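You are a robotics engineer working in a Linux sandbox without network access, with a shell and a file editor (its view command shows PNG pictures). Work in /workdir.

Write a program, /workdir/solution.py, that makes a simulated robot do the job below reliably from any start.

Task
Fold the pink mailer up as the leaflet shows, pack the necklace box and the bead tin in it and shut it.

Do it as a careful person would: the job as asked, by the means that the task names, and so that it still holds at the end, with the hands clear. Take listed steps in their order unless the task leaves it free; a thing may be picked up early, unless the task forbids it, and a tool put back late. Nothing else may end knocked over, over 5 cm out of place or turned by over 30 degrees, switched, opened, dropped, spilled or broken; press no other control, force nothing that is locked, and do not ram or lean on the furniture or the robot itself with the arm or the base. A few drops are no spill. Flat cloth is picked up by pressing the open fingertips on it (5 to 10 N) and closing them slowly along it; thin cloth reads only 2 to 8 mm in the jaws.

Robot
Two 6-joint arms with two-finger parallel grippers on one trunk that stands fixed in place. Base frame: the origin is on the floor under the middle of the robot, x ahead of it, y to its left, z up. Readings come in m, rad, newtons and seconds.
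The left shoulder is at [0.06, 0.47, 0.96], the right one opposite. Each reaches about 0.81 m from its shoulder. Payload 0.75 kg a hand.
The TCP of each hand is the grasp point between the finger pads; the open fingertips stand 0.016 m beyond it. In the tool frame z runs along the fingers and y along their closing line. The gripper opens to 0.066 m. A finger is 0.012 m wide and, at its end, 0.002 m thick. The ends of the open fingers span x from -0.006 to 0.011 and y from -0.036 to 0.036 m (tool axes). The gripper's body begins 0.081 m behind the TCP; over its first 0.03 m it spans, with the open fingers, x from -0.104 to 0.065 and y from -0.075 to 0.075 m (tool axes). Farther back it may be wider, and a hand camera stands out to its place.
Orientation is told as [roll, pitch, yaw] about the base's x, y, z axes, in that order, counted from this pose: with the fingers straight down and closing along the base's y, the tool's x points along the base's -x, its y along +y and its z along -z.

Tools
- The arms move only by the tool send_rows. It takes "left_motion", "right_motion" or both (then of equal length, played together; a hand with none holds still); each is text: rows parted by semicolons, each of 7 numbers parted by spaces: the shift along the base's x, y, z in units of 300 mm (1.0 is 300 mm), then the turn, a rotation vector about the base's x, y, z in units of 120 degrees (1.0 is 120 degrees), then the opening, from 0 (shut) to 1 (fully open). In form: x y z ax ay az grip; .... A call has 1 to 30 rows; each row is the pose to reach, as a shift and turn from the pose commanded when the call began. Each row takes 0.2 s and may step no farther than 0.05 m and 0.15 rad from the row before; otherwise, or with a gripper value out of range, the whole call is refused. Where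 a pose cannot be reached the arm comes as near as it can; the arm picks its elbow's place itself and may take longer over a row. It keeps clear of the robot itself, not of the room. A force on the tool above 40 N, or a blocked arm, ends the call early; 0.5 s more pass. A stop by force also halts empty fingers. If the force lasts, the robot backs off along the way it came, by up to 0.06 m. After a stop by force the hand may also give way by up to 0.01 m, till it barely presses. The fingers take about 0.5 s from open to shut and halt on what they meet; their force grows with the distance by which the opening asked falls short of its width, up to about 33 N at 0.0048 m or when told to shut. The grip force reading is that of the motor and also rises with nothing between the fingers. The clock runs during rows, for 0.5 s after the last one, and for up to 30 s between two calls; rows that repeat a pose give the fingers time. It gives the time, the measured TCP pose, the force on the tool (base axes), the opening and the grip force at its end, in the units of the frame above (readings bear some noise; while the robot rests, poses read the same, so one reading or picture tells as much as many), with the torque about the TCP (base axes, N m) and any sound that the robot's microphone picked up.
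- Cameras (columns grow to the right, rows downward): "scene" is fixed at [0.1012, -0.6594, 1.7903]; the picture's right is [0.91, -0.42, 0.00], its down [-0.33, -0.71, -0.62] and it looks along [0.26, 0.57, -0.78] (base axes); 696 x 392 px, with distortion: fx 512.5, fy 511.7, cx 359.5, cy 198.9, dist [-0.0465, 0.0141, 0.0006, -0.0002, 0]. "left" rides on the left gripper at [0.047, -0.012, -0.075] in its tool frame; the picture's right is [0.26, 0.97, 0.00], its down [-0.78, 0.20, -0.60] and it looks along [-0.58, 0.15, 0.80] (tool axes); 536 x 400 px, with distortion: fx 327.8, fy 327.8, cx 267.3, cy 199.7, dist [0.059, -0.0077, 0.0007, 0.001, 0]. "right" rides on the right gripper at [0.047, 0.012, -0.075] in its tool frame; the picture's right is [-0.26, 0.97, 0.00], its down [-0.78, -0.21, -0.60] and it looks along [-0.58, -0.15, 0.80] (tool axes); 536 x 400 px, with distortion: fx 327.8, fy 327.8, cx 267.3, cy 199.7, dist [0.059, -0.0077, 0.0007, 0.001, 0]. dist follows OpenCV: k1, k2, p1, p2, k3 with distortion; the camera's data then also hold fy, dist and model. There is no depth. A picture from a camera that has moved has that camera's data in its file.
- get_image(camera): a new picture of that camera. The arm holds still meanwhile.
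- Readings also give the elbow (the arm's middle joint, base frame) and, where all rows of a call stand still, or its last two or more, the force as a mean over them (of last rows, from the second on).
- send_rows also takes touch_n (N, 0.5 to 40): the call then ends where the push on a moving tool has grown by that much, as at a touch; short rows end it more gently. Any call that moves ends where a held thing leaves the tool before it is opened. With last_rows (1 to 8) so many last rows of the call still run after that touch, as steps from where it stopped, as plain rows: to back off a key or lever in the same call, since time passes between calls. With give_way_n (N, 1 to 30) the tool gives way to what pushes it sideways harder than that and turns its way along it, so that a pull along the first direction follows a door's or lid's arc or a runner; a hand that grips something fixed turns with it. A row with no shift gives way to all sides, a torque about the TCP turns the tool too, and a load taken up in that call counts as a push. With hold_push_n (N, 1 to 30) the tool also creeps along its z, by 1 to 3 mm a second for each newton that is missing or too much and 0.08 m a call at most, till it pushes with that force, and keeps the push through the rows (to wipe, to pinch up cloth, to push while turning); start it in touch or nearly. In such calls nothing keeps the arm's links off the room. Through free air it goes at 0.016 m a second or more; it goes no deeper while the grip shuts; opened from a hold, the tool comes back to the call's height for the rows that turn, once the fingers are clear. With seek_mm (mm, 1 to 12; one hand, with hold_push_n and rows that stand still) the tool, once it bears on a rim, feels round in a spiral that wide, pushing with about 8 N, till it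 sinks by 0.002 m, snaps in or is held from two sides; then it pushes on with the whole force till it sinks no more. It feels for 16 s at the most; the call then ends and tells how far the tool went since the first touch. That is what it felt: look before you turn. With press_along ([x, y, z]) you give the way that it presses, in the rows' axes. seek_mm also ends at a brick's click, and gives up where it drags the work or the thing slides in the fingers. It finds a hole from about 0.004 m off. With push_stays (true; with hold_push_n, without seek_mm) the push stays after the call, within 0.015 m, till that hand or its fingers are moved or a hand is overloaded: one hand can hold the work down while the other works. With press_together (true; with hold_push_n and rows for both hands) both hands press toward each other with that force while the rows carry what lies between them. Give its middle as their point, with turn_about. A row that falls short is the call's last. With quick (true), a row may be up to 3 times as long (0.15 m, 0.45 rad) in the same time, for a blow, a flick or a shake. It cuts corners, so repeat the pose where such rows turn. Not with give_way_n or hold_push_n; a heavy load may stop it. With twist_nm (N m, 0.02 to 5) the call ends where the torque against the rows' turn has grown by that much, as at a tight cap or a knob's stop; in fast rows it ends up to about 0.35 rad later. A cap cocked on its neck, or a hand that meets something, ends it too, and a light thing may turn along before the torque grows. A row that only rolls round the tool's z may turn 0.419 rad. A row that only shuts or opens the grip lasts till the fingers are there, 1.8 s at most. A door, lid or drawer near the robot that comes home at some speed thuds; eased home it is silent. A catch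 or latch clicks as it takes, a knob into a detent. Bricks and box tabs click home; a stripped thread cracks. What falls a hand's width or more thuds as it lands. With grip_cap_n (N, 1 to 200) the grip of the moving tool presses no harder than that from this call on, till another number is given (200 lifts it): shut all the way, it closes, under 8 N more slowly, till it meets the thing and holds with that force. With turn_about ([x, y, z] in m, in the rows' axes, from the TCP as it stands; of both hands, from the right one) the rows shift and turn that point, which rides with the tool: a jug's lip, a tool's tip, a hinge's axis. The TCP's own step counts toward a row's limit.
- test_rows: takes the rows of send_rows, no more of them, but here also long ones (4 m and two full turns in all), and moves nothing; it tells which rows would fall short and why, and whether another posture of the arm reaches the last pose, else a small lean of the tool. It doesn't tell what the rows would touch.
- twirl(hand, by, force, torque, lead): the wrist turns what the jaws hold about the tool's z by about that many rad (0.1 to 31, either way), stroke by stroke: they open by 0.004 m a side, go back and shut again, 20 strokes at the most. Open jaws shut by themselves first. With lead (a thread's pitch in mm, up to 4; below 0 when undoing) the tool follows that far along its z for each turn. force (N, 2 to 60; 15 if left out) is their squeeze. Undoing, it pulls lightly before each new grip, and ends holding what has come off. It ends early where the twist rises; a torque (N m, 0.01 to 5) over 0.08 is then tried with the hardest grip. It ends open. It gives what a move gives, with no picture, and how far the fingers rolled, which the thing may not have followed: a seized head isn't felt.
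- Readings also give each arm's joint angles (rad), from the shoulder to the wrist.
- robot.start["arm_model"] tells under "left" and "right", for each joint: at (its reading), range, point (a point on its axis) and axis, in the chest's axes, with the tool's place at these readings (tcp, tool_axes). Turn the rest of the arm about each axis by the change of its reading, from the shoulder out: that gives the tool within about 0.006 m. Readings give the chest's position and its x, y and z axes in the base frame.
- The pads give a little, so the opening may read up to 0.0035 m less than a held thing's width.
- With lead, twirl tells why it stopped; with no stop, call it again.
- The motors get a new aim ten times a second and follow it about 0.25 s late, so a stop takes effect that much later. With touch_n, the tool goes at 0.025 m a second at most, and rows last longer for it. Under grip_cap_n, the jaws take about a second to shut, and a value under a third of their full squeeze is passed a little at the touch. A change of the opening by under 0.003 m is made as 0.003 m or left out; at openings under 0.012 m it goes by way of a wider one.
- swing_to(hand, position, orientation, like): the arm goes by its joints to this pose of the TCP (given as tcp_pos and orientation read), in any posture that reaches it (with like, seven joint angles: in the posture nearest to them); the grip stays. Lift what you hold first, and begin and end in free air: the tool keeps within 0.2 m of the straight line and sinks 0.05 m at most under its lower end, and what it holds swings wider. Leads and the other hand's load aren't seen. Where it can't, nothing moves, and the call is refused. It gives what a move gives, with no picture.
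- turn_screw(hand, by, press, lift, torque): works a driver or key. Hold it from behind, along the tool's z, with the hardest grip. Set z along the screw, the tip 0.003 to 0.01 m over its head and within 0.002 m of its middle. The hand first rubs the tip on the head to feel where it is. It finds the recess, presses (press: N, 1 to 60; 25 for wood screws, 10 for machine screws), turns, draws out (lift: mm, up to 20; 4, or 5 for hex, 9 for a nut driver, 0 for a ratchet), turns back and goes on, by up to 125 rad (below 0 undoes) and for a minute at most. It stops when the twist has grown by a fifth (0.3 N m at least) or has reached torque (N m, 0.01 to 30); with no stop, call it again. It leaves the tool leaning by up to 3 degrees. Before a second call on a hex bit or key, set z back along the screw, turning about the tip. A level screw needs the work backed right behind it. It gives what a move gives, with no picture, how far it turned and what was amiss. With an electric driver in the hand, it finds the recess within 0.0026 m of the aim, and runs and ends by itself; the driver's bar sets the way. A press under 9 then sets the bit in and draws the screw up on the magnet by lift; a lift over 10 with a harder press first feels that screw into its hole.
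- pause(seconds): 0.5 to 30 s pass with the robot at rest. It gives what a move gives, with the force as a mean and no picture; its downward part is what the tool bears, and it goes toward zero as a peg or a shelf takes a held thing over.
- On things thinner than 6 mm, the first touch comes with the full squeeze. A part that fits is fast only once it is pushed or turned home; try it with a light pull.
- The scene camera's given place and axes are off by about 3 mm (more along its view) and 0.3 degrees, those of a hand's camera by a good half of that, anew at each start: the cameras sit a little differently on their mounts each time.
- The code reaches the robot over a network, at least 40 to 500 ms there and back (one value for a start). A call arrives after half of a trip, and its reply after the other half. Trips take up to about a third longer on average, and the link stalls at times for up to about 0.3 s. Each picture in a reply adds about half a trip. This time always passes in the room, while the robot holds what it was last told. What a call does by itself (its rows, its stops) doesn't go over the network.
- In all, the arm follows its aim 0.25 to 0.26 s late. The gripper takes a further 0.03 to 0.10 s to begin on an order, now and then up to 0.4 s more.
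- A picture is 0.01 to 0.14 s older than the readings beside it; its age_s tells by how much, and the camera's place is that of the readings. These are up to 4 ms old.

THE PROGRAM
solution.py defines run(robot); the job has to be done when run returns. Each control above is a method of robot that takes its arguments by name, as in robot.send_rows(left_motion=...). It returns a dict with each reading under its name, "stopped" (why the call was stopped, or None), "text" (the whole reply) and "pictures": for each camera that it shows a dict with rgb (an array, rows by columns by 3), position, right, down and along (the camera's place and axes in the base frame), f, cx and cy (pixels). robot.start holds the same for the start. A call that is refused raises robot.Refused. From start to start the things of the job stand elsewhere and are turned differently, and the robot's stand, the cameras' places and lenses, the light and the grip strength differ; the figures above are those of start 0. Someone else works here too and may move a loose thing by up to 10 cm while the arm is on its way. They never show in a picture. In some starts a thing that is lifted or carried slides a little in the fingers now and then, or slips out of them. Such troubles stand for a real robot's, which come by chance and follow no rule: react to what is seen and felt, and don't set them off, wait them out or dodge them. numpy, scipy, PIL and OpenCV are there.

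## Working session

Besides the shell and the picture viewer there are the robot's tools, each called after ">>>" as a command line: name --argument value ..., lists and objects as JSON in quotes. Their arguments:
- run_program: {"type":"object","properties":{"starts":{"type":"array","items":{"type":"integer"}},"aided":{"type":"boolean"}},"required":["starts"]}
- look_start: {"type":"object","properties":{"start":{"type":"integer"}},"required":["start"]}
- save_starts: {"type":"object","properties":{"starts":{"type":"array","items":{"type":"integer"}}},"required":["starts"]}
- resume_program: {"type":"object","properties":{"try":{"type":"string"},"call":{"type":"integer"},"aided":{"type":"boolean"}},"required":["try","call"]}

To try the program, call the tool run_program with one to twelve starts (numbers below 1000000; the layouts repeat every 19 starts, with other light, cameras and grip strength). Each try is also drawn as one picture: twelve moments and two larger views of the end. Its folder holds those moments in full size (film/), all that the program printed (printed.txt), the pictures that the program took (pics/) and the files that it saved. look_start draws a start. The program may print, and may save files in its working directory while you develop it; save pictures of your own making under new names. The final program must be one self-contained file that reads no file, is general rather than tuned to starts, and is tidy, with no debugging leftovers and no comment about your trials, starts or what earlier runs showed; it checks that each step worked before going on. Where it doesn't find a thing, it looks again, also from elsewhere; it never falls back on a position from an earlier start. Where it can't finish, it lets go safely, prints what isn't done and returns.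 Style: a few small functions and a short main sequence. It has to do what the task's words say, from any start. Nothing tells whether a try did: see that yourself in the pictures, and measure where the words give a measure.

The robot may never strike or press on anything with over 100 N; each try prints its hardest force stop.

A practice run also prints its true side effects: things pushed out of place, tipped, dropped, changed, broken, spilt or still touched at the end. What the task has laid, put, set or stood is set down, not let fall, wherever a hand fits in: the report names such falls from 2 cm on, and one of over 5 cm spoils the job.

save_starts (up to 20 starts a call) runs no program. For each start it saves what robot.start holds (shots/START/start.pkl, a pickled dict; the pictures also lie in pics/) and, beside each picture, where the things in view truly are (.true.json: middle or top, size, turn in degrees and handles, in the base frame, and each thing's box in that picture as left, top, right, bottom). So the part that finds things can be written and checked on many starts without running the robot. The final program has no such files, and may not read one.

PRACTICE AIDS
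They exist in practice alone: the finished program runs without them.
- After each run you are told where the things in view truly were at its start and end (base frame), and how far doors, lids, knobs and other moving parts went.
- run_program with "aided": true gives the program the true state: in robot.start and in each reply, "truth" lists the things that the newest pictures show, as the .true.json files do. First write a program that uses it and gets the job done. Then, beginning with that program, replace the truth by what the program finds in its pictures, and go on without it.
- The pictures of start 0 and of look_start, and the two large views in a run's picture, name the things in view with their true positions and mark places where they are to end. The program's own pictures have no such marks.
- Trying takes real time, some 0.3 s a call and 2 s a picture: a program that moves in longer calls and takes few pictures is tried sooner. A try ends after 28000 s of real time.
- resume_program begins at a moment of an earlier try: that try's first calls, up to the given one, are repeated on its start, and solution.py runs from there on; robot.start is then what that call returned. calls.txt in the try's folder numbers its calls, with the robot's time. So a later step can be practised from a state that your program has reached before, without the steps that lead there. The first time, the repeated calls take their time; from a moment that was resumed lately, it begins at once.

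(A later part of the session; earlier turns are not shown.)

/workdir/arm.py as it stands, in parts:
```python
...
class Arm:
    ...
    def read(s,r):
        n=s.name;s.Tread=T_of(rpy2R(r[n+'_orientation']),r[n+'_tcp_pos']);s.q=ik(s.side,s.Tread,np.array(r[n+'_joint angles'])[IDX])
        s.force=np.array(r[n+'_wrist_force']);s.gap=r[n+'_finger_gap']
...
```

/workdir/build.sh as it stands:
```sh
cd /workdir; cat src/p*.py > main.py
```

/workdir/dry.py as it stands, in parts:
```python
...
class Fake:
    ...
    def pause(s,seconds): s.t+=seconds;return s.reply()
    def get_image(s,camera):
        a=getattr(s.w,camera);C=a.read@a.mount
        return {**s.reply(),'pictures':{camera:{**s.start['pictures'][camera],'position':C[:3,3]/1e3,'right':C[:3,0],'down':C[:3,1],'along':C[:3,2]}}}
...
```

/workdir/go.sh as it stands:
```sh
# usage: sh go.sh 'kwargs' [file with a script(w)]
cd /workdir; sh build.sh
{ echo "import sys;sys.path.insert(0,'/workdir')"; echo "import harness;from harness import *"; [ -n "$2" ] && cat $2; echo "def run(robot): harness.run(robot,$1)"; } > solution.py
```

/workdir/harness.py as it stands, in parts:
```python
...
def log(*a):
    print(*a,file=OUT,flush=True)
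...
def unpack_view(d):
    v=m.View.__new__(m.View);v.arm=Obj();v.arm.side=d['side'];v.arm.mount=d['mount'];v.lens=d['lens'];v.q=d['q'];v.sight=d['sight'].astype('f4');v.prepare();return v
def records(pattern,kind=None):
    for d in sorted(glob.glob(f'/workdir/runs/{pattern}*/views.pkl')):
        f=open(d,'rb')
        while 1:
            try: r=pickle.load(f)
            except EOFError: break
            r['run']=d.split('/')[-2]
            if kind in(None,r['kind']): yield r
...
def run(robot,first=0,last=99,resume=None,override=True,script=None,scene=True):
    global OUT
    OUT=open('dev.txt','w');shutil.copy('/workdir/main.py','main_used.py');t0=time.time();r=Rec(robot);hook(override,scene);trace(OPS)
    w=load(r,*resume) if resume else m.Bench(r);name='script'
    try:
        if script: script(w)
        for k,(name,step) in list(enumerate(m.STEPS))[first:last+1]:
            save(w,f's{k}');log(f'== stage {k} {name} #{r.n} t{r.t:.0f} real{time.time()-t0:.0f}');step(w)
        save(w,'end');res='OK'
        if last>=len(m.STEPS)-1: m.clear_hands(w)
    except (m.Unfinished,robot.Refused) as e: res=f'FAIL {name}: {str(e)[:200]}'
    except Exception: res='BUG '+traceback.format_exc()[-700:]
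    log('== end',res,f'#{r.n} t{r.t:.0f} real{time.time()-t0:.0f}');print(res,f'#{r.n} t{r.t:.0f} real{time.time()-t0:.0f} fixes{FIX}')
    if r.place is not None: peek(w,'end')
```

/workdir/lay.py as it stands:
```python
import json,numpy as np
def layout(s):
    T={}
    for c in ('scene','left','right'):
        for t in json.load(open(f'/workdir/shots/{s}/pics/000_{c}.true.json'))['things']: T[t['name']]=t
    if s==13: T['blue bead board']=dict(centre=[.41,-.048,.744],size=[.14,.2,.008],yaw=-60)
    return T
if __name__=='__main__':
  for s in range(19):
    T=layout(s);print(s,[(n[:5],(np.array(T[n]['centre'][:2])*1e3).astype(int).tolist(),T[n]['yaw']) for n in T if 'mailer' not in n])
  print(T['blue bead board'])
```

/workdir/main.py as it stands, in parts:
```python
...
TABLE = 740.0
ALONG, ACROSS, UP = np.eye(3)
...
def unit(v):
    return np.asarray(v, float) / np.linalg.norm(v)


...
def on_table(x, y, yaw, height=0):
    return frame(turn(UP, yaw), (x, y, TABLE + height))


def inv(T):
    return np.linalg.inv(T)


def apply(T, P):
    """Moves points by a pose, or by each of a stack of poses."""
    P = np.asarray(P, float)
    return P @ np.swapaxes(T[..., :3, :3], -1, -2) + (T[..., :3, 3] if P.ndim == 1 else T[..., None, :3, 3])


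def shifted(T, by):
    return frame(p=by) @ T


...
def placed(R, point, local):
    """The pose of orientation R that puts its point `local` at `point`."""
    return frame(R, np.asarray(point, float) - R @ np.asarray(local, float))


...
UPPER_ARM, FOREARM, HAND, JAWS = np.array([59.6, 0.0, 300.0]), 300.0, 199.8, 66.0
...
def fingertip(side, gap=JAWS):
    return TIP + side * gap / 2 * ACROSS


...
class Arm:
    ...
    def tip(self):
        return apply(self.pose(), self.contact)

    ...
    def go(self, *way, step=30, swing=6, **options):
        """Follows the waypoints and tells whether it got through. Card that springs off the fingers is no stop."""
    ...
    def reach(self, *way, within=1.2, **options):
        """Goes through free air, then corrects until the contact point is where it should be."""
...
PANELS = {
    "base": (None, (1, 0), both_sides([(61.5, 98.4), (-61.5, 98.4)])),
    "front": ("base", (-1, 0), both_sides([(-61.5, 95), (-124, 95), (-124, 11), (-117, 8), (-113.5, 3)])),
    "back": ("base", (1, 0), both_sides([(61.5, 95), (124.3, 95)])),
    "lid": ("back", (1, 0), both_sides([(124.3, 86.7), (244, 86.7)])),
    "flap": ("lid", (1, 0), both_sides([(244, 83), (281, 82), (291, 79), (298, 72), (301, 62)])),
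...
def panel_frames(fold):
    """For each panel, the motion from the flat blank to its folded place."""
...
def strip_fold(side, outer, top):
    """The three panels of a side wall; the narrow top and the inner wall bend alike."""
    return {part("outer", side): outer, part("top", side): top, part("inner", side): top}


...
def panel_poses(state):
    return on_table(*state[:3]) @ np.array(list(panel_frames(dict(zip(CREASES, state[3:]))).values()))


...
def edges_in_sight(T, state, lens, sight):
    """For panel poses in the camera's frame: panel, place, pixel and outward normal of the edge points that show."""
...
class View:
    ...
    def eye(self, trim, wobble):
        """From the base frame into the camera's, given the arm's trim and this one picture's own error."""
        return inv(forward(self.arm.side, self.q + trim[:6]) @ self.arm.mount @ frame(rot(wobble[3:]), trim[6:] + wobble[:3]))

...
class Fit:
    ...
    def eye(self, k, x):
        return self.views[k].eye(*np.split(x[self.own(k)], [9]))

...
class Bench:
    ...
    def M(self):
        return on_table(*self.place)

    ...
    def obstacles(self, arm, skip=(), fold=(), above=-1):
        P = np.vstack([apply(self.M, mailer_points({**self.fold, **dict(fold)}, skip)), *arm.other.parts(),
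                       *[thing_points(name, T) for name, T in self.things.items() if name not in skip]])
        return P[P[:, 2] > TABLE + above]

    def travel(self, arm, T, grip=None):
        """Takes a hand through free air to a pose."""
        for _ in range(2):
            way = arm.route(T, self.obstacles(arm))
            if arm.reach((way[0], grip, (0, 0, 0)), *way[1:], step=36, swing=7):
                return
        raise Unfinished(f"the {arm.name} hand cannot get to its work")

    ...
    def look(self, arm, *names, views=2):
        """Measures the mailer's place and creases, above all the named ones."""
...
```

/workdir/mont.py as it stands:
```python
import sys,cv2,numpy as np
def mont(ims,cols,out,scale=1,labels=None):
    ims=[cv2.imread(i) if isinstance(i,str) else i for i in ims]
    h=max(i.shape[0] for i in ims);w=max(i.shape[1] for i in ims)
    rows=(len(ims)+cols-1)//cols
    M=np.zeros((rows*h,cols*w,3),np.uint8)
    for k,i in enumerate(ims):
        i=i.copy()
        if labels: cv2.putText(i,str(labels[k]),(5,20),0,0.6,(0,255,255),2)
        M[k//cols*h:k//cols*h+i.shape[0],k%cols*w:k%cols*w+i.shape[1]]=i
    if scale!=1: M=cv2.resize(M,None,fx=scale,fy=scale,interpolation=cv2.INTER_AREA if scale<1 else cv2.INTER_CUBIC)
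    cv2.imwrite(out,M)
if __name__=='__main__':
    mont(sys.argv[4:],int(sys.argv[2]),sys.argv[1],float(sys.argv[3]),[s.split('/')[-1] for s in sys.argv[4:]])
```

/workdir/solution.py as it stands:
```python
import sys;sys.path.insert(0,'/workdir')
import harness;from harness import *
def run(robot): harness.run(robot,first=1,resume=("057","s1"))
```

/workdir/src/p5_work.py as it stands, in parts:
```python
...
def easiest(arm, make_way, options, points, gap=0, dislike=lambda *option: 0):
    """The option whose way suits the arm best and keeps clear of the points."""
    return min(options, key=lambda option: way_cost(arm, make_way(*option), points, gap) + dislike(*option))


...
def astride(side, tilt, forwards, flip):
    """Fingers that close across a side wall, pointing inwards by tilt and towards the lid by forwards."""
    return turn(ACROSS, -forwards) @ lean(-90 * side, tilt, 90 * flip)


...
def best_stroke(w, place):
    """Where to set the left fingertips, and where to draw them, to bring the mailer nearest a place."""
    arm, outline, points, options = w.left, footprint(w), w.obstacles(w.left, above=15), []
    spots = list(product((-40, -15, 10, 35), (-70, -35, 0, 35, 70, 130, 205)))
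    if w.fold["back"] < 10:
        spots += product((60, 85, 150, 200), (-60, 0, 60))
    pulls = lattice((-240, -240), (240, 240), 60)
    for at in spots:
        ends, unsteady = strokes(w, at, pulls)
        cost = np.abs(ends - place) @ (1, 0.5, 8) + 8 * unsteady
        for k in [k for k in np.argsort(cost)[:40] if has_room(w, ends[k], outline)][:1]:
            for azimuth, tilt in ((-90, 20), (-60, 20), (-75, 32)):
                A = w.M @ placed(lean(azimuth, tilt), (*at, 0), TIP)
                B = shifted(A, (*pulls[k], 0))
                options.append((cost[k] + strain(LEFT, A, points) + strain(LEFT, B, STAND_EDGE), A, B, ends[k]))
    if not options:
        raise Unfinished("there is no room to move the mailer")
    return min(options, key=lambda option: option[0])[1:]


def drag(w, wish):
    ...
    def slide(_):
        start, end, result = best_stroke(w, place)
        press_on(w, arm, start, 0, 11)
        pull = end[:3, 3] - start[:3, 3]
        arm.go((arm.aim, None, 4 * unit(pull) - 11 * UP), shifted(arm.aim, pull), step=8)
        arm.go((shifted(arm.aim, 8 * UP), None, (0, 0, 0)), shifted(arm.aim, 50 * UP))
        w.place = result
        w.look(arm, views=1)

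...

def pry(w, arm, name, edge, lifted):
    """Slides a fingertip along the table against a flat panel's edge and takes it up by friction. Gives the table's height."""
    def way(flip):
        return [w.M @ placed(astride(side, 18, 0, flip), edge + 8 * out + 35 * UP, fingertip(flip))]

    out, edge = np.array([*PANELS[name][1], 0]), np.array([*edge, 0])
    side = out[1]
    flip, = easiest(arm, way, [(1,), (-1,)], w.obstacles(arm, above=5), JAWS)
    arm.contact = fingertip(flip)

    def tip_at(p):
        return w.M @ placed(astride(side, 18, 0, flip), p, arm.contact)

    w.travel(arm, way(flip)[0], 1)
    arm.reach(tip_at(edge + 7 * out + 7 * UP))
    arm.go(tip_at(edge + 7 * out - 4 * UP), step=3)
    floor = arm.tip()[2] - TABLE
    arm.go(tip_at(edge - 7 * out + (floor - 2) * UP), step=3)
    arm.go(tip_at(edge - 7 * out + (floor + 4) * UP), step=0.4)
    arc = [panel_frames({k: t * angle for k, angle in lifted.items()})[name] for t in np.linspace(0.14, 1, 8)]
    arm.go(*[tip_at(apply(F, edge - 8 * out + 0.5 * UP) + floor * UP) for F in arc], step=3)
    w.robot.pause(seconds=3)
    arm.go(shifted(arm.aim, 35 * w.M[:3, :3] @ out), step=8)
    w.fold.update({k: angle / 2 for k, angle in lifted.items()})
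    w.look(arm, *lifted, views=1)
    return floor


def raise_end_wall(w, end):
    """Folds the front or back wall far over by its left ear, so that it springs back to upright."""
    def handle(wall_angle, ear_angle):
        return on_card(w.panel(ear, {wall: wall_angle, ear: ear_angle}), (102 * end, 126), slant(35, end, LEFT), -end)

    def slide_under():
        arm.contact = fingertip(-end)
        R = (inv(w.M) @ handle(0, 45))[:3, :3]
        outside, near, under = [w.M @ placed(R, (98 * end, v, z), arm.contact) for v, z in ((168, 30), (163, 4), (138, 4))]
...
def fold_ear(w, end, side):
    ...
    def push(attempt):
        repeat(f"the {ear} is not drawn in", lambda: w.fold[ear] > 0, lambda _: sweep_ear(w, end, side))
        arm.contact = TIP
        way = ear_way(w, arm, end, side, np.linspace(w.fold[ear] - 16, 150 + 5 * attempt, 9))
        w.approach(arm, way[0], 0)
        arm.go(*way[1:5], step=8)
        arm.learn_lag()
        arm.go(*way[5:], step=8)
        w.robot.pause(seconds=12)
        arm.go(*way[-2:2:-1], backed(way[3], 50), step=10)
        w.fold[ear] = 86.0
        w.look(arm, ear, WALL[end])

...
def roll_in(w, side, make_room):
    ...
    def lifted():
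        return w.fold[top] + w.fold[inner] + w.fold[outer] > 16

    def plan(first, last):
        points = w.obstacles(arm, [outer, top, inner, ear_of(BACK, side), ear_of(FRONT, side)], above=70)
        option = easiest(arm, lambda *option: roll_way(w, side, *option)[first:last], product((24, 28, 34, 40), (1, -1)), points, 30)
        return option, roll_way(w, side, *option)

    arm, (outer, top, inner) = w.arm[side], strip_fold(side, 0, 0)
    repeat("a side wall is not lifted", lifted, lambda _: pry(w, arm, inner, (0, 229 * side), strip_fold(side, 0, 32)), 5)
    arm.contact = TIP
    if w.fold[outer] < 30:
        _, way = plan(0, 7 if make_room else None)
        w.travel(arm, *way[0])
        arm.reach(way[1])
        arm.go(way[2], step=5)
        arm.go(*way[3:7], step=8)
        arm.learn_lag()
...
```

```bash
cd /workdir; mkdir -p x; cat > x/pry1.py <<'E'
def trial(w,name,edge,tilt,pre,dip,out0=6,flip=None):
    arm=w.left;r=w.robot;out=np.array([*PANELS[name][1],0]);edge=np.array([*edge,0.]);side=out[1];M=on_table(*r.place)
    flip=flip or 1;arm.contact=fingertip(flip)
    P=lambda s,z:M@placed(astride(side,tilt,0,flip),edge+s*out+z*UP,arm.contact)
    L=lambda:(apply(inv(M),arm.tip())-edge)[1:]
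    arm.reach((P(out0,8),1),within=1.5);arm.go(P(out0,-3),step=3);f=L()[1];o=[L()]
    if dip:
        arm.go(P(-7,f-1.5),step=3);arm.go(P(-7,f+2.5),step=.5);o.append(L())
    arm.go(P(-pre,f-2),step=3);o.append(L())
    arm.go(P(-pre,f+4),step=.4);o.append(L());arm.go(P(-pre,f+9),step=1);o.append(L())
    r.get_image(camera='left');a=r.fold[name] if r.when[name]==r.n else None
    if a is None: r.get_image(camera='scene');a=r.fold[name] if r.when[name]==r.n else None
    log(name,tilt,pre,dip,*o,'ANGLE',a,r.place)
    arm.go(P(10,12),P(8,25),P(-12,22),P(-12,-4),P(-12,12),step=6);r.get_image(camera='left');log('      flat',r.fold[name])
def script(w):
    w.travel(w.left,w.M@placed(astride(1,18,0,1),(80,160,30),fingertip(1)),1)
    for k in((18,7,0),(18,11,0),(18,7,1),(18,11,1),(18,15,0),(10,7,0),(10,11,0),(10,11,1),(25,11,0),(25,11,1),(4,9,0),(18,7,0)):
        trial(w,'left_back_ear',(80,152),*k)
E
sh go.sh 'first=99,resume=("059","100"),script=script' x/pry1.py; sed -i 's/if last>=len(m.STEPS)-1: m.clear_hands(w)/if first<99 and last>=len(m.STEPS)-1: m.clear_hands(w)/' harness.py; grep -n "^100 \|^99 " runs/059*/calls.txt
```

```text
99:99 204.2 s send_rows
100:100 204.3 s get_image
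```

>>> resume_program --try "059_start2" --call 100 --aided true

```text
start 2: the program ran to its end; ended at 408 s after 122 calls; force stops 0; side effects: order box right inner is still touched; picture: runs/060_start2/film.png
truly, at the start (base frame, m): pink mailer middle [0.378, 0.106, 0.741], turned -67.0 degrees; necklace box middle [0.356, -0.25, 0.758], turned -136.0 degrees; pink mailer inside top [0.382, 0.107, 0.743], turned -67.0 degrees; bead tin middle [0.289, -0.171, 0.757], turned 40.0 degrees; pink mailer front wall middle [0.293, 0.07, 0.741], turned to 0.0 degrees (shut 90.0, open 0.0); pink mailer left outer wall middle [0.328, 0.226, 0.741], turned to 0.0 degrees (shut 90.0, open 0.0); pink mailer left front ear middle [0.247, 0.184, 0.741], turned to -0.0 degrees (shut 90.0, open 0.0); pink mailer left wall top middle [0.315, 0.258, 0.741], turned to 0.0 degrees (shut 90.0, open 0.0); pink mailer back wall middle [0.464, 0.142, 0.741], turned to -0.0 degrees (shut 90.0, open 0.0); pink mailer left back ear middle [0.416, 0.254, 0.741], turned to 0.0 degrees (shut 90.0, open 0.0); pink mailer left inner wall middle [0.302, 0.29, 0.741], turned to 0.0 degrees (shut 90.0, open 0.0); blue bead board middle [0.331, -0.22, 0.744], turned -140.0 degrees; pink mailer right front ear middle [0.341, -0.042, 0.741], turned to -0.0 degrees (shut 90.0, open 0.0); pink mailer right outer wall middle [0.428, -0.014, 0.741], turned to 0.0 degrees (shut 90.0, open 0.0); pink mailer right inner wall middle [0.455, -0.078, 0.741], turned to 0.0 degrees (shut 90.0, open 0.0); pink mailer right wall top middle [0.442, -0.046, 0.741], turned to 0.0 degrees (shut 90.0, open 0.0)
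truly, at the end (base frame, m): pink mailer middle [0.331, 0.149, 0.742], turned -94.0 degrees; necklace box middle [0.356, -0.253, 0.758], turned -136.0 degrees; pink mailer inside top [0.335, 0.149, 0.743], turned -94.0 degrees; bead tin middle [0.289, -0.173, 0.757], turned 40.0 degrees; pink mailer right inner wall middle [0.318, -0.05, 0.741], turned to 0.2 degrees (shut 90.0, open 0.0); pink mailer left back ear middle [0.431, 0.265, 0.742], turned to -0.0 degrees (shut 90.0, open 0.0); pink mailer right wall top middle [0.32, -0.015, 0.741], turned to -0.2 degrees (shut 90.0, open 0.0); pink mailer right outer wall middle [0.322, 0.019, 0.742], turned to 0.0 degrees (shut 90.0, open 0.0); pink mailer left outer wall middle [0.34, 0.279, 0.742], turned to 0.0 degrees (shut 90.0, open 0.0); pink mailer right back ear middle [0.414, 0.021, 0.742], turned to 0.2 degrees (shut 90.0, open 0.0); pink mailer left lid wing middle [0.523, 0.247, 0.742], turned to 0.1 degrees (shut 90.0, open 0.0); pink mailer left wall top middle [0.342, 0.314, 0.742], turned to -0.0 degrees (shut 90.0, open 0.0); pink mailer back wall middle [0.424, 0.143, 0.742], turned to 0.0 degrees (shut 90.0, open 0.0); pink mailer left inner wall middle [0.344, 0.348, 0.742], turned to 0.0 degrees (shut 90.0, open 0.0); pink mailer right front ear middle [0.231, 0.033, 0.742], turned to 0.1 degrees (shut 90.0, open 0.0); pink mailer lid middle [0.515, 0.137, 0.742], turned to -0.0 degrees (shut 90.0, open 0.0)
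truly, parts that move: pink mailer front wall turns from 90 (shut) to 0 (open) degrees: 0 at the start, 0 to 0.1 on the way, 0 at the end; pink mailer left outer wall turns from 90 (shut) to 0 (open) degrees: 0 at the start, 0 to 0.1 on the way, 0 at the end; pink mailer left front ear turns from 90 (shut) to 0 (open) degrees: -0 at the start, -0 to -0 on the way, 0 at the end; pink mailer left wall top turns from 90 (shut) to 0 (open) degrees: 0 at the start, -0.1 to 0 on the way, -0 at the end; pink mailer back wall turns from 90 (shut) to 0 (open) degrees: -0 at the start, -0 to -0 on the way, 0 at the end; pink mailer left back ear turns from 90 (shut) to 0 (open) degrees: 0 at the start, 0 to 9.5 on the way, -0 at the end; pink mailer left inner wall turns from 90 (shut) to 0 (open) degrees: 0 at the start, 0 to 0.1 on the way, 0 at the end; pink mailer right front ear turns from 90 (shut) to 0 (open) degrees: -0 at the start, -0 to 0.1 on the way, 0.1 at the end
OK #221 t408 real275 fixes[]
```

```bash
cd /workdir; cat runs/060*/dev.txt | cut -c1-200
```

```text
left_back_ear 18 7 0 [3.1 1.5] [2.  1.2] [-0.2  4.5] [-0.4  8.8] ANGLE 7.6 [318. 153.   0.]
      flat -0.0
left_back_ear 18 11 0 [8.1 1.1] [2.8 1.4] [-0.7  3. ] [-0.9  8. ] ANGLE 6.8 [320. 152.  -1.]
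      flat -0.0
left_back_ear 18 7 1 [5.8 1.2] [0.9 1.7] [0.2 1.3] [0.4 4.8] [-0.4  9.7] ANGLE 8.2 [320. 152.  -1.]
      flat -0.0
left_back_ear 18 11 1 [4.4 1.1] [-0.   2.7] [-0.6  1.5] [-1.2  4.3] [-1.8 10.6] ANGLE 9.5 [322. 151.  -1.]
      flat -0.0
left_back_ear 18 15 0 [5.7 1.3] [-0.3  1.4] [-1.9  5.1] [-2.4 10.2] ANGLE 8.8 [324. 150.  -2.]
      flat -0.0
left_back_ear 10 7 0 [6.7 0.8] [4.6 0.9] [0.8 3.5] [0.4 8.7] ANGLE 7.5 [324. 150.  -2.]
      flat -0.0
left_back_ear 10 11 0 [6.2 1.1] [1.4 1. ] [0.1 2.8] [-0.5  9. ] ANGLE 7.8 [325. 150.  -2.]
      flat -0.0
left_back_ear 10 11 1 [6.5 0.9] [-0.1  1.5] [-0.2  0.7] [-0.5  3.5] [-0.9  7.8] ANGLE 6.8 [326. 150.  -3.]
      flat -0.0
left_back_ear 25 11 0 [5.8 1.4] [0.5 1.2] [0.4 3.8] [0.3 7.4] ANGLE 6.0 [328. 150.  -3.]
      flat -0.0
left_back_ear 25 11 1 [6.8 1.1] [0.3 2.3] [-0.6  1.6] [-0.8  3.9] [-1.4  9.5] ANGLE 7.9 [330. 149.  -4.]
      flat -0.0
left_back_ear 4 9 0 [3.2 0.6] [1.1 0.7] [0.7 3.4] [0.4 8.4] ANGLE 7.5 [330. 149.  -4.]
      flat -0.0
left_back_ear 18 7 0 [5.8 1.2] [1.4 1.3] [0.9 4. ] [0.6 9.6] ANGLE 8.0 [331. 149.  -4.]
      flat -0.0
== end OK #221 t408 real275
   peek end #222 M[331. 149.  -4.] tilt0 
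```

```bash
cd /workdir; python3 - <<'E'
p=open('src/p5_work.py').read()
p=p.replace('''                B = shifted(A, (*pulls[k], 0))
''','''                B = on_table(*ends[k]) @ inv(w.M) @ A
''')
p=p.replace('''        pull = end[:3, 3] - start[:3, 3]
        arm.go((arm.aim, None, 4 * unit(pull) - 11 * UP), shifted(arm.aim, pull), step=8)
''','''        arm.go((arm.aim, None, 4 * unit(end[:3, 3] - start[:3, 3]) - 11 * UP), end @ inv(start) @ arm.aim, step=8)
''')
a=p.index('def pry(');b=p.index('def raise_end_wall')
p=p[:a]+'''def edge_height(w, name, edge):
    return apply(panel_frames(w.fold)[name], (*edge, 0))[2]


def pry(w, arm, name, edge, lifted):
    """Slides a fingertip along the table against a flat panel's edge and takes it up by friction."""
    def tip_at(p, flip):
        return w.M @ placed(astride(side, 15, 0, flip), p, fingertip(flip))

    def move(outside, height, step):
        arm.go(tip_at(edge + outside * out + height * UP, flip), step=step)

    out, edge = np.array([*PANELS[name][1], 0]), np.array([*edge, 0])
    side = out[1]
    flip, = easiest(arm, lambda flip: [tip_at(edge, flip)], [(1,), (-1,)], w.obstacles(arm, above=5), JAWS)
    arm.contact = fingertip(flip)
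    w.travel(arm, tip_at(edge + 8 * out + 35 * UP, flip), 1)
    arm.reach(tip_at(edge + 6 * out + 8 * UP, flip), within=1.5)
    move(6, -3, 3)
    floor = arm.tip()[2] - TABLE
    for outside, height, step in ((-7, -1.5, 3), (-7, 2.3, 0.5), (-10, -2, 3), (-10, 4, 0.4), (-10, 8, 1)):
        move(outside, floor + height, step)
    arc = [panel_frames({k: t * angle for k, angle in lifted.items()})[name] for t in np.linspace(0.25, 1, 7)]
    arm.go(*[tip_at(apply(F, edge - 9 * out + 0.5 * UP) + floor * UP, flip) for F in arc], step=3)
    w.robot.pause(seconds=3)
    arm.go(shifted(arm.aim, 35 * w.M[:3, :3] @ out), step=8)
    w.fold.update({k: angle / 2 for k, angle in lifted.items()})
    w.look(arm, *lifted, views=1)


'''+p[b:]
p=p.replace('''        return w.fold[top] + w.fold[inner] + w.fold[outer] > 16''','''        return edge_height(w, inner, (0, 229 * side)) > 12''')
p=p.replace("strip_fold(side, 0, 32)), 5)","strip_fold(side, 12, 20)), 5)")
p=p.replace("150 + 5 * attempt, 9))","157 + 4 * attempt, 9))")
open('src/p5_work.py','w').write(p)
E
sh go.sh ''; python3 dry.py 5
```

```text
5 ok 472 t1207 cpu65 [320, 149, 0] [406, 167, -2] [406, 167, -2] [300, 130, 12] [320, 85, 22]
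    l slack q5 raise_end_wall/travel -0.0; l body raise_end_wall 0.39; l body carry -3.52; l body  -1.63; l travel pinch_wall/travel 2.86; l body shut_lid -2.8;
```

>>> run_program --starts '[8,13,1]' --aided true

```text
start 8: the program ran to its end; ended at 1056 s after 478 calls; force stops 1, the hardest at 40 N; side effects: order box right inner is still touched; picture: runs/061_start8/film.png
truly, at the start (base frame, m): pink mailer middle [0.336, 0.216, 0.741], turned -98.0 degrees; necklace box middle [0.394, -0.185, 0.758], turned -18.0 degrees; pink mailer inside top [0.34, 0.216, 0.743], turned -98.0 degrees; bead tin middle [0.355, -0.282, 0.757], turned 158.0 degrees; pink mailer left back ear middle [0.445, 0.324, 0.741], turned to 0.0 degrees (shut 90.0, open 0.0); pink mailer back wall middle [0.428, 0.203, 0.741], turned to -0.0 degrees (shut 90.0, open 0.0); pink mailer left outer wall middle [0.355, 0.345, 0.741], turned to 0.0 degrees (shut 90.0, open 0.0); pink mailer left lid wing middle [0.536, 0.298, 0.741], turned to 0.0 degrees (shut 90.0, open 0.0); pink mailer left wall top middle [0.36, 0.379, 0.741], turned to 0.0 degrees (shut 90.0, open 0.0); pink mailer lid middle [0.518, 0.189, 0.741], turned to -0.0 degrees (shut 90.0, open 0.0); pink mailer left inner wall middle [0.365, 0.413, 0.741], turned to 0.0 degrees (shut 90.0, open 0.0); pink mailer left front ear middle [0.263, 0.351, 0.741], turned to -0.0 degrees (shut 90.0, open 0.0); blue bead board middle [0.379, -0.223, 0.744], turned -22.0 degrees; pink mailer front wall middle [0.244, 0.23, 0.741], turned to 0.0 degrees (shut 90.0, open 0.0); pink mailer tuck flap middle [0.605, 0.176, 0.741], turned to -0.0 degrees (shut 90.0, open 0.0); pink mailer right back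 ear middle [0.409, 0.082, 0.741], turned to 0.0 degrees (shut 90.0, open 0.0)
truly, at the end (base frame, m): pink mailer middle [0.394, 0.16, 0.742], turned -89.0 degrees; necklace box middle [0.395, -0.191, 0.758], turned -18.0 degrees; pink mailer inside top [0.398, 0.16, 0.743], turned -89.0 degrees; bead tin middle [0.356, -0.287, 0.757], turned 158.0 degrees; pink mailer right inner wall middle [0.397, -0.039, 0.741], turned to 0.3 degrees (shut 90.0, open 0.0); pink mailer right wall top middle [0.396, -0.005, 0.742], turned to 0.1 degrees (shut 90.0, open 0.0); pink mailer right outer wall middle [0.396, 0.03, 0.742], turned to -0.5 degrees (shut 90.0, open 0.0); pink mailer right front ear middle [0.328, 0.037, 0.772], turned to -10.7 degrees (shut 90.0, open 0.0); pink mailer right back ear middle [0.464, 0.039, 0.772], turned to -9.1 degrees (shut 90.0, open 0.0); pink mailer tuck flap middle [0.476, 0.162, 0.951], turned to -0.0 degrees (shut 90.0, open 0.0); pink mailer lid middle [0.466, 0.161, 0.864], turned to -1.4 degrees (shut 90.0, open 0.0); pink mailer left lid wing middle [0.465, 0.272, 0.865], turned to -1.0 degrees (shut 90.0, open 0.0); pink mailer front wall middle [0.331, 0.159, 0.773], turned to 87.6 degrees (shut 90.0, open 0.0); pink mailer left front ear middle [0.357, 0.257, 0.773], turned to 84.0 degrees (shut 90.0, open 0.0); pink mailer right lid wing middle [0.468, 0.051, 0.865], turned to 0.8 degrees (shut 90.0, open 0.0); blue bead board middle [0.38, -0.228, 0.744], turned -22.0 degrees
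truly, parts that move: pink mailer left back ear turns from 90 (shut) to 0 (open) degrees: 0 at the start, -51.8 to 150.5 on the way, 89.8 at the end; pink mailer back wall turns from 90 (shut) to 0 (open) degrees: -0 at the start, -0.4 to 145.2 on the way, 85.4 at the end; pink mailer left outer wall turns from 90 (shut) to 0 (open) degrees: 0 at the start, -4.8 to 14 on the way, 1.2 at the end; pink mailer left lid wing turns from 90 (shut) to 0 (open) degrees: 0 at the start, -1.5 to 0 on the way, -1 at the end; pink mailer left wall top turns from 90 (shut) to 0 (open) degrees: 0 at the start, 0 to 146.4 on the way, 82.3 at the end; pink mailer lid turns from 90 (shut) to 0 (open) degrees: -0 at the start, -1.4 to 0.1 on the way, -1.4 at the end; pink mailer left inner wall turns from 90 (shut) to 0 (open) degrees: 0 at the start, 0 to 14.3 on the way, 2.9 at the end; pink mailer left front ear turns from 90 (shut) to 0 (open) degrees: -0 at the start, -52.5 to 141 on the way, 84 at the end
FAIL the left side: the left wall is not rolled in #477 t1054 real1279 fixes[60, 137, 204, 219, 259, 282, 405, 445, 477]

start 13: the program ran to its end; ended at 987 s after 505 calls; force stops 1, the hardest at 40 N; side effects: order box right inner is still touched; picture: runs/061_start13/film.png
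truly, at the start (base frame, m): pink mailer middle [0.346, 0.279, 0.741], turned -72.0 degrees; necklace box middle [0.443, -0.03, 0.758], turned -57.0 degrees; pink mailer inside top [0.35, 0.28, 0.743], turned -72.0 degrees; bead tin middle [0.352, -0.08, 0.757], turned 119.0 degrees; pink mailer back wall middle [0.435, 0.308, 0.741], turned to -0.0 degrees (shut 90.0, open 0.0); pink mailer left back ear middle [0.395, 0.424, 0.741], turned to 0.0 degrees (shut 90.0, open 0.0); pink mailer left outer wall middle [0.306, 0.402, 0.741], turned to 0.0 degrees (shut 90.0, open 0.0); pink mailer left wall top middle [0.295, 0.435, 0.741], turned to 0.0 degrees (shut 90.0, open 0.0); pink mailer left lid wing middle [0.488, 0.442, 0.741], turned to 0.0 degrees (shut 90.0, open 0.0); pink mailer lid middle [0.522, 0.336, 0.741], turned to -0.0 degrees (shut 90.0, open 0.0); pink mailer left inner wall middle [0.284, 0.468, 0.741], turned to 0.0 degrees (shut 90.0, open 0.0); pink mailer front wall middle [0.258, 0.25, 0.741], turned to 0.0 degrees (shut 90.0, open 0.0); pink mailer left front ear middle [0.221, 0.366, 0.741], turned to -0.0 degrees (shut 90.0, open 0.0); pink mailer right back ear middle [0.472, 0.191, 0.741], turned to 0.0 degrees (shut 90.0, open 0.0); pink mailer right outer wall middle [0.387, 0.155, 0.741], turned to 0.0 degrees (shut 90.0, open 0.0); pink mailer right lid wing middle [0.557, 0.232, 0.741], turned to 0.0 degrees (shut 90.0, open 0.0)
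truly, at the end (base frame, m): pink mailer middle [0.396, 0.304, 0.742], turned -93.0 degrees; pink mailer inside top [0.4, 0.304, 0.743], turned -93.0 degrees; bead tin middle [0.351, -0.084, 0.757], turned 119.0 degrees; pink mailer right inner wall middle [0.387, 0.105, 0.741], turned to 0.1 degrees (shut 90.0, open 0.0); pink mailer right wall top middle [0.388, 0.139, 0.741], turned to -0.1 degrees (shut 90.0, open 0.0); pink mailer right outer wall middle [0.39, 0.174, 0.742], turned to -0.1 degrees (shut 90.0, open 0.0); pink mailer right front ear middle [0.321, 0.186, 0.772], turned to -15.7 degrees (shut 90.0, open 0.0); pink mailer right back ear middle [0.458, 0.179, 0.771], turned to -8.5 degrees (shut 90.0, open 0.0); pink mailer left wall top middle [0.401, 0.399, 0.805], turned to 78.8 degrees (shut 90.0, open 0.0); pink mailer left lid wing middle [0.472, 0.411, 0.865], turned to 0.1 degrees (shut 90.0, open 0.0); pink mailer left front ear middle [0.366, 0.4, 0.772], turned to 89.5 degrees (shut 90.0, open 0.0); blue bead board middle [0.407, -0.053, 0.744], turned -61.0 degrees; pink mailer left outer wall middle [0.401, 0.402, 0.773], turned to 89.6 degrees (shut 90.0, open 0.0); pink mailer left inner wall middle [0.4, 0.395, 0.775], turned to 100.4 degrees (shut 90.0, open 0.0); pink mailer right lid wing middle [0.461, 0.19, 0.865], turned to 0.8 degrees (shut 90.0, open 0.0); pink mailer left back ear middle [0.437, 0.397, 0.774], turned to 89.5 degrees (shut 90.0, open 0.0)
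truly, parts that move: pink mailer back wall turns from 90 (shut) to 0 (open) degrees: -0 at the start, -0.4 to 144.8 on the way, 86.1 at the end; pink mailer left back ear turns from 90 (shut) to 0 (open) degrees: 0 at the start, -49.6 to 149 on the way, 89.5 at the end; pink mailer left outer wall turns from 90 (shut) to 0 (open) degrees: 0 at the start, -1.5 to 90 on the way, 89.6 at the end; pink mailer left wall top turns from 90 (shut) to 0 (open) degrees: 0 at the start, 0 to 85.1 on the way, 78.8 at the end; pink mailer left lid wing turns from 90 (shut) to 0 (open) degrees: 0 at the start, 0 to 0.1 on the way, 0.1 at the end; pink mailer lid turns from 90 (shut) to 0 (open) degrees: -0 at the start, -0 to 0.1 on the way, -0 at the end; pink mailer left inner wall turns from 90 (shut) to 0 (open) degrees: 0 at the start, 0 to 110.6 on the way, 100.4 at the end; pink mailer front wall turns from 90 (shut) to 0 (open) degrees: 0 at the start, -0.1 to 149.4 on the way, 89.2 at the end
FAIL the left side: a side wall is not lifted #504 t986 real1177 fixes[3, 65, 156, 435, 453, 469, 487, 504]

start 1: the program ran to its end; ended at 471 s after 224 calls; force stops 0; side effects: order box right inner is still touched; picture: runs/061_start1/film.png
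truly, at the start (base frame, m): pink mailer middle [0.449, 0.229, 0.741], turned -57.0 degrees; necklace box middle [0.509, -0.102, 0.758], turned -93.0 degrees; pink mailer inside top [0.452, 0.231, 0.743], turned -57.0 degrees; bead tin middle [0.406, -0.091, 0.757], turned 83.0 degrees; pink mailer left back ear middle [0.459, 0.382, 0.741], turned to 0.0 degrees (shut 90.0, open 0.0); pink mailer left outer wall middle [0.378, 0.338, 0.741], turned to 0.0 degrees (shut 90.0, open 0.0); pink mailer left wall top middle [0.359, 0.367, 0.741], turned to 0.0 degrees (shut 90.0, open 0.0); pink mailer left inner wall middle [0.34, 0.396, 0.741], turned to 0.0 degrees (shut 90.0, open 0.0); pink mailer left lid wing middle [0.544, 0.423, 0.741], turned to 0.0 degrees (shut 90.0, open 0.0); pink mailer back wall middle [0.527, 0.28, 0.741], turned to -0.0 degrees (shut 90.0, open 0.0); blue bead board middle [0.469, -0.098, 0.744], turned -97.0 degrees; pink mailer lid middle [0.603, 0.33, 0.741], turned to -0.0 degrees (shut 90.0, open 0.0); pink mailer left front ear middle [0.305, 0.282, 0.741], turned to -0.0 degrees (shut 90.0, open 0.0); pink mailer front wall middle [0.371, 0.179, 0.741], turned to 0.0 degrees (shut 90.0, open 0.0); pink mailer right front ear middle [0.439, 0.077, 0.741], turned to -0.0 degrees (shut 90.0, open 0.0); pink mailer tuck flap middle [0.677, 0.378, 0.741], turned to -0.0 degrees (shut 90.0, open 0.0)
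truly, at the end (base frame, m): pink mailer middle [0.395, 0.245, 0.742], turned -90.0 degrees; pink mailer inside top [0.399, 0.245, 0.743], turned -90.0 degrees; bead tin middle [0.406, -0.091, 0.757], turned 83.0 degrees; pink mailer right inner wall middle [0.396, 0.046, 0.741], turned to 0.2 degrees (shut 90.0, open 0.0); pink mailer right wall top middle [0.396, 0.08, 0.741], turned to -0.2 degrees (shut 90.0, open 0.0); pink mailer left front ear middle [0.303, 0.365, 0.752], turned to 22.6 degrees (shut 90.0, open 0.0); pink mailer right outer wall middle [0.395, 0.115, 0.742], turned to -0.0 degrees (shut 90.0, open 0.0); pink mailer right front ear middle [0.304, 0.122, 0.742], turned to 0.8 degrees (shut 90.0, open 0.0); pink mailer left wall top middle [0.395, 0.41, 0.742], turned to 0.1 degrees (shut 90.0, open 0.0); pink mailer left outer wall middle [0.395, 0.375, 0.742], turned to 0.0 degrees (shut 90.0, open 0.0); pink mailer right back ear middle [0.467, 0.123, 0.77], turned to -11.3 degrees (shut 90.0, open 0.0); pink mailer left inner wall middle [0.395, 0.444, 0.742], turned to 0.1 degrees (shut 90.0, open 0.0); pink mailer left back ear middle [0.46, 0.367, 0.772], turned to 3.2 degrees (shut 90.0, open 0.0); blue bead board middle [0.469, -0.098, 0.744], turned -97.0 degrees; pink mailer right lid wing middle [0.477, 0.135, 0.864], turned to 0.6 degrees (shut 90.0, open 0.0); pink mailer front wall middle [0.303, 0.245, 0.742], turned to 0.0 degrees (shut 90.0, open 0.0)
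truly, parts that move: pink mailer left back ear turns from 90 (shut) to 0 (open) degrees: 0 at the start, -52.7 to 45.2 on the way, 3.2 at the end; pink mailer left outer wall turns from 90 (shut) to 0 (open) degrees: 0 at the start, -0.7 to 0.6 on the way, 0 at the end; pink mailer left wall top turns from 90 (shut) to 0 (open) degrees: 0 at the start, -0.1 to 0.2 on the way, 0.1 at the end; pink mailer left inner wall turns from 90 (shut) to 0 (open) degrees: 0 at the start, 0 to 0.1 on the way, 0.1 at the end; pink mailer left lid wing turns from 90 (shut) to 0 (open) degrees: 0 at the start, 0 to 0.1 on the way, 0.1 at the end; pink mailer back wall turns from 90 (shut) to 0 (open) degrees: -0 at the start, -0.2 to 146.3 on the way, 80.4 at the end; pink mailer lid turns from 90 (shut) to 0 (open) degrees: -0 at the start, -0 to 0.1 on the way, 0 at the end; pink mailer left front ear turns from 90 (shut) to 0 (open) degrees: -0 at the start, -0 to 45.9 on the way, 22.6 at the end
FAIL the front wall: the left hand cannot get to its work #223 t471 real532 fixes[3, 47, 73, 126, 177]
```

```bash
cd /workdir; for r in 061 062 063; do echo $r; cat runs/$r*/dev.txt | cut -c1-170| grep -v touch; done
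```

```text
061
== stage 0 finding the things #0 t0 real0
   see #3 l1 M449,229,33 plan[-69. -29. -33.] e[ 1.2  6.8 -0.8]*  
   see #47 l10 M449,229,33 plan[ 1.  7. -1.] e[-1.4  5.7  0.4]*  
   spot #52 board True [469. -98. 740.] [-32.   9.   0.] 1
== stage 1 the back wall #52 t115 real92
drag #52 t115 (320, 130, 0)
   see #62 l1 M328,267,15 plan[-10.  13. -14.] e[-1.4  5.   0.2]  
   see #73 l1 M323,227,6 plan[-0. 21. -6.] e[-0.5  5.   0.6]*  
   see #86 l1 M337,233,1 plan[-2.  6. -1.] e[-2.2  4.8 -0.1]  
   see #98 l1 M326,235,0 plan[-3.  7.  0.] e[-1.9  5.   0.6]  
hold_flat #98 t204 25
   see #110 l1 M325,236,1 e[-1.7  4.9 -0.2]  
raise_end_wall #110 t224 1
pry #110 t224 left left_back_ear (80, 152)
   see #126 l1 M325,235,0 plan[-2.  6.  1.] e[-0.8  4.   0.6] Lbe:6(16)* 
pry #126 t261 left left_back_ear (80, 152)
   see #144 l1 M326,234,0 plan[-2.  5.  1.] e[-1.8  4.2  0.6] Lbe:22(21) 
   see #177 l2 M324,235,0 e[0.9 5.3 0.6]* back:86(86) Lbe:22?(4) Rbe:-11(-29)* 
== stage 2 the front wall #179 t378 real423
drag #179 t378 (405, 130, -3)
   see #190 l1 M398,248,0 plan[ 3.  5. -3.] e[-0.1  4.6 -0. ]  
hold_flat #190 t400 -25
   see #200 l1 M396,247,0 plan[ 2.  6. -0.] e[0.1 4.5 0.1]  
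raise_end_wall #200 t413 -1
pry #200 t413 left left_front_ear (-80, 152)
   see #219 l1 M395,245,0 plan[1. 6. 0.] e[-2.2  3.7  0.6] Lfe:23(21) 
   !! 221 ["left hand out of reach, approached as far as the arm can: row 3 (row 3: the arm would meet the robot's body; short by 0.017 m and 0.052 rad)"]
   !! 223 ["left hand out of reach, approached as far as the arm can: row 4 (row 4: the arm would meet the robot's body; short by 0.018 m and 0.052 rad)"]
== end FAIL the front wall: the left hand cannot get to its work #223 t471 real532
   peek end #224 M[395. 245.   0.] tilt0 back:80? Lfe:23 Lbe:3 Rbe:-11
== stage 0 finding the things #0 t0 real0
   see #3 l1 M346,279,18 plan[ 34. -79. -18.] e[-4.2 -7.9  0.5]*  
   see #48 l10 M346,279,18 plan[-4. -8.  1.] e[0.4 1.8 0.4]  
   spot #51 board True [408. -49. 740.] [-1.  2.  0.] 1
== stage 1 the back wall #51 t110 real89
drag #51 t110 (320, 130, 0)
   see #65 l1 M310,241,8 plan[-0. 19. -7.] e[-117.6   11.3   -4.5]*  
   see #76 l1 M415,289,-5 plan[-100.   12.    5.] e[0.3 3.1 0.3]  
   see #88 l1 M338,267,-2 plan[-16.  -2.   2.] e[1.6 2.2 0.3]  
   see #100 l1 M322,268,-1 plan[-2.  4.  1.] e[0.9 2.6 0.8]  
hold_flat #100 t206 25
   see #111 l1 M318,268,0 plan[ 5.  3. -0.] e[1.7 2.5 0.1]  
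raise_end_wall #111 t223 1
pry #111 t223 left left_back_ear (80, 152)
   see #126 l1 M319,266,-1 plan[1. 4. 1.] e[1.5 3.9 0.7] Lbe:0?(15) 
   see #156 l2 M315,268,0 plan[ 6.  2. -0.] e[1.9 3.6 0.2] back:85(85) Lbe:0?(4) Rbe:-9(-30)* 
== stage 2 the front wall #158 t332 real366
drag #158 t332 (405, 130, -3)
   !! 164 ['stopped in row 4 (left hand): the force on the tool passed its limit at 40 N (the readings are from after the stop); the commanded pose is now the mea']
   see #172 l1 M386,291,-3 plan[16. 16.  0.] e[ 0.8  2.1 -0.1]  
   see #186 l1 M405,305,-3 plan[2. 9. 0.] e[ 1.   2.8 -0.2]  
hold_flat #186 t377 -25
   see #196 l1 M402,303,-3 plan[ 4.  5. -0.] e[1.  2.5 0.3]  
raise_end_wall #196 t391 -1
pry #196 t391 left left_front_ear (-80, 152)
   see #216 l1 M399,301,-3 plan[4. 5. 0.] e[1.  3.7 1.1] Lfe:19(19) 
   see #247 l2 M401,304,-4 e[1.9 2.4 0.3] front:89(89) Lfe:3(2) Rfe:-16(-16) 
== stage 3 the left side #247 t489 real561
fold_ear #247 t489 -1 1
   see #265 l2 M401,304,-4 e[0.7 1.6 0.3] front:75(78) Lfe:88(89) 
fold_ear #265 t539 1 1
   see #288 l2 M401,304,-4 e[0.  1.1 0.5] back:68(68) Lbe:3?(90) 
square_wall #288 t597 1
   see #311 l2 M399,304,-3 e[ 0.7  3.1 -0.1] back:85(85) Lbe:3?(87) 
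square_wall #311 t629 -1
   see #335 l2 M403,303,-4 plan[-3.  4.  1.] e[1.8 2.4 0.1] front:89(89) Lfe:88(89) 
roll_in #335 t665 1
pry #335 t665 left left_inner (0, 229)
   see #355 l1 M401,303,-4 e[2.4 2.3 0.8] Lo:0(2) Lt:4(1) Li:0?(3) 
pry #355 t705 left left_inner (0, 229)
   see #376 l1 M401,303,-4 e[-0.1  3.4  0.5] Lo:0?(5) Lt:6(3) Li:1(2) 
seat_tabs #389 t767 1 24 1
   see #413 l2 M396,304,-3 plan[ 5.  2. -0.] e[3.5 1.7 0.7] Lo:90(90) Lt:79(82) Li:100(97) 
roll_in #413 t803 1
pry #413 t803 left left_inner (0, 229)
   see #435 l1 M396,304,-3 e[ 22.8  18.3 -56.8]* Lo:90(6)* Lt:79(10)* Li:100(10)* 
pry #435 t846 left left_inner (0, 229)
   see #453 l1 M396,304,-3 e[  -3.3 -100.4    0.1]* Lo:90(5)* Lt:79(12)* Li:100(12)* 
pry #453 t882 left left_inner (0, 229)
   see #469 l1 M396,304,-3 e[ -1.3 -95.7   0.9]* Lo:90(5)* Lt:79(17)* Li:100(17)* 
pry #469 t916 left left_inner (0, 229)
   see #487 l1 M396,304,-3 e[  -0.7 -101.9    1. ]* Lo:90(0)* Lt:79(18)* Li:100(17)* 
pry #487 t953 left left_inner (0, 229)
   see #504 l1 M396,304,-3 e[-62.8 -83.  -26.6]* Lo:90(5)* Lt:79(11)* Li:100(11)* 
== end FAIL the left side: a side wall is not lifted #504 t986 real1177
   peek end #505 M[396. 304.  -3.] tilt0 front:89? back:85? Lfe:90 Lbe:90? Lo:90 Lt:79 Li:100 Rfe:-16 Rbe:-8
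== stage 0 finding the things #0 t0 real0
   see #3 l1 M336,216,-8 plan[ 44. -16.   8.] e[-1.1 -0.2  1.7]  
   see #47 l10 M336,216,-8 e[-3.8  2.1 -0.2]  
   spot #49 board True [ 379. -223.  740.] [-2.  2.  0.] -2
== stage 1 the back wall #49 t116 real90
drag #49 t116 (320, 130, 0)
   see #60 l1 M326,156,-6 plan[-6. -8.  6.] e[ 22.8  43.7 -13.5]*  
   see #68 l1 M307,122,4 plan[12. 27. -4.] e[-3.3  1.  -0. ]  
   see #80 l1 M323,139,1 plan[-4.  7. -1.] e[-3.7  2.   0.7]  
hold_flat #80 t190 25
   see #87 l1 M324,141,1 plan[-5.  0.  1.] e[-3.7  1.6  0.6]  
raise_end_wall #87 t206 1
pry #87 t206 left left_back_ear (80, 152)
   see #106 l1 M325,140,1 plan[-5.  3.  1.] e[-3.2  0.8  0.2] Lbe:14(13) 
   see #137 l2 M324,141,1 e[-2.5  1.   0. ] back:85(86) Lbe:14?(4) Rbe:-9(-30)* 
== stage 2 the front wall #139 t327 real357
drag #139 t327 (405, 130, -3)
   see #150 l1 M402,161,-1 plan[ 5.  7. -2.] e[-3.8  1.6  0.1]  
hold_flat #150 t353 -25
   see #160 l1 M403,162,-1 plan[-5.  1.  0.] e[-3.9  2.4  0.1]  
raise_end_wall #160 t368 -1
pry #160 t368 left left_front_ear (-80, 152)
   see #176 l1 M403,159,-1 plan[-4.  5.  0.] e[-4.1  2.8  0.4] Lfe:22(21) 
   !! 180 ["left hand out of reach, approached as far as the arm can: row 1 (row 1: the arm would meet the robot's body; short by 0.005 m and 0.0 rad)"]
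   see #204 l2 M407,162,-2 plan[-8. -0.  1.] e[-4.1 -9.1 -0.2]* front:87(87) Lfe:3(-0) Rfe:-11(-20)* 
== stage 3 the left side #204 t474 real544
fold_ear #204 t474 -1 1
sweep_ear #204 t474 -1 1
   see #219 l1 M409,161,-3 e[-4.7  1.5  0.3] front:87?(87) Lfe:21(9)* 
   see #240 l2 M408,161,-3 e[-3.7  1.6  0.2] front:77(77) Lfe:84(86) 
fold_ear #240 t558 1 1
   see #259 l2 M385,160,3 plan[19.  3. -6.] e[-3.1  1.5 -0.1] back:86(85) Lbe:36(90)* 
   see #282 l2 M386,160,3 plan[-4.  1. -0.] e[ 2.6  8.9 -2.7]* back:86?(78) Lbe:90(84) 
square_wall #282 t677 1
   see #305 l2 M387,160,2 e[-2.7  1.1  0.6] back:79(79) Lbe:90(91) 
   see #329 l2 M387,160,2 e[-2.5  1.5  0.7] back:86(85) Lbe:90?(91) 
square_wall #329 t758 -1
   see #349 l2 M389,160,2 plan[-5.  1.  1.] e[-2.7  0.7  0.4] front:88(87) Lfe:84(85) 
roll_in #349 t793 1
pry #349 t793 left left_inner (0, 229)
   see #370 l1 M390,160,2 e[-2.4  0.1  0.3] Lo:0(0) Lt:11(7) Li:1(6) 
seat_tabs #382 t873 1 24 1
   see #405 l2 M395,159,1 plan[-7.  1.  1.] e[-3.1  1.3  0. ] Lo:1(89)* Lt:82(87) Li:3(96)* 
roll_in #405 t914 1
seat_tabs #419 t949 1 24 1
   !! 433 ['stopped in row 12 (left hand): the force on the tool passed its limit at 40 N (the readings are from after the stop); the commanded pose is now the me']
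   see #445 l2 M397,159,0 plan[-5.  1.  1.] e[-18.3  42.9 -20.4]* Lo:1?(94) Lt:82?(88) Li:3(88)* 
roll_in #445 t990 1
seat_tabs #451 t1011 1 24 1
   see #477 l2 M394,160,1 e[-2.4  1.1  0.2] Lo:1?(85) Lt:82?(91) Li:3(93)* 
== end FAIL the left side: the left wall is not rolled in #477 t1054 real1279
   peek end #478 M[394. 160.   1.] tilt0 front:88 back:86? Lfe:84 Lbe:90? Lt:82? Li:3? Rfe:-11 Rbe:-9
062
063cat: 'runs/062*/dev.txt': No such file or directory
cat: 'runs/063*/dev.txt': No such file or directory
```

```bash
cd /workdir; cat > ov.py <<'E'
"""ov.py run/start:n ... : records with the recorded fit drawn over them"""
import sys
from harness import *
from mont import mont
def draw(v,eye,state,col=(0,255,0),im=None):
    if im is None: im=v.lens['rgb'][...,::-1].copy();im[v.sight<.5]//=2
    e=edges_in_sight(eye@panel_poses(state),state,v.lens,v.sight)
    for p in e[2]: cv2.circle(im,(int(round(p[0]*8)),int(round(p[1]*8))),7,col,-1,cv2.LINE_AA,3)
    return im
if __name__=='__main__':
    ims=[];lab=[]
    for a in sys.argv[3:]:
        run,n=a.split(':');r=[r for r in records(run+'/../'+run if 0 else run,'mailer') if r['n']==int(n) or r['n']+1==int(n)]
        r=[x for x in r if x['run'].endswith(run.split('_')[-1]) or '_' not in run][0]
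        for d in r['views'][:4]:
            v=unpack_view(d);ims.append(draw(v,v.eye(r['trim'][9*(d['side']<0):][:9],np.zeros(6)),r['got']));lab.append(a)
    mont(ims,int(sys.argv[1]),'v/a.png',float(sys.argv[2]),lab)
E
python3 ov.py 4 .9 061_start13:65 061_start8:60 059:117 061_start1:126 061_start8:137 061_start8:204 061_start8:259 061_start8:282 061_start8:405 061_start8:219 061_start13:376
```

```text
(no output)
```

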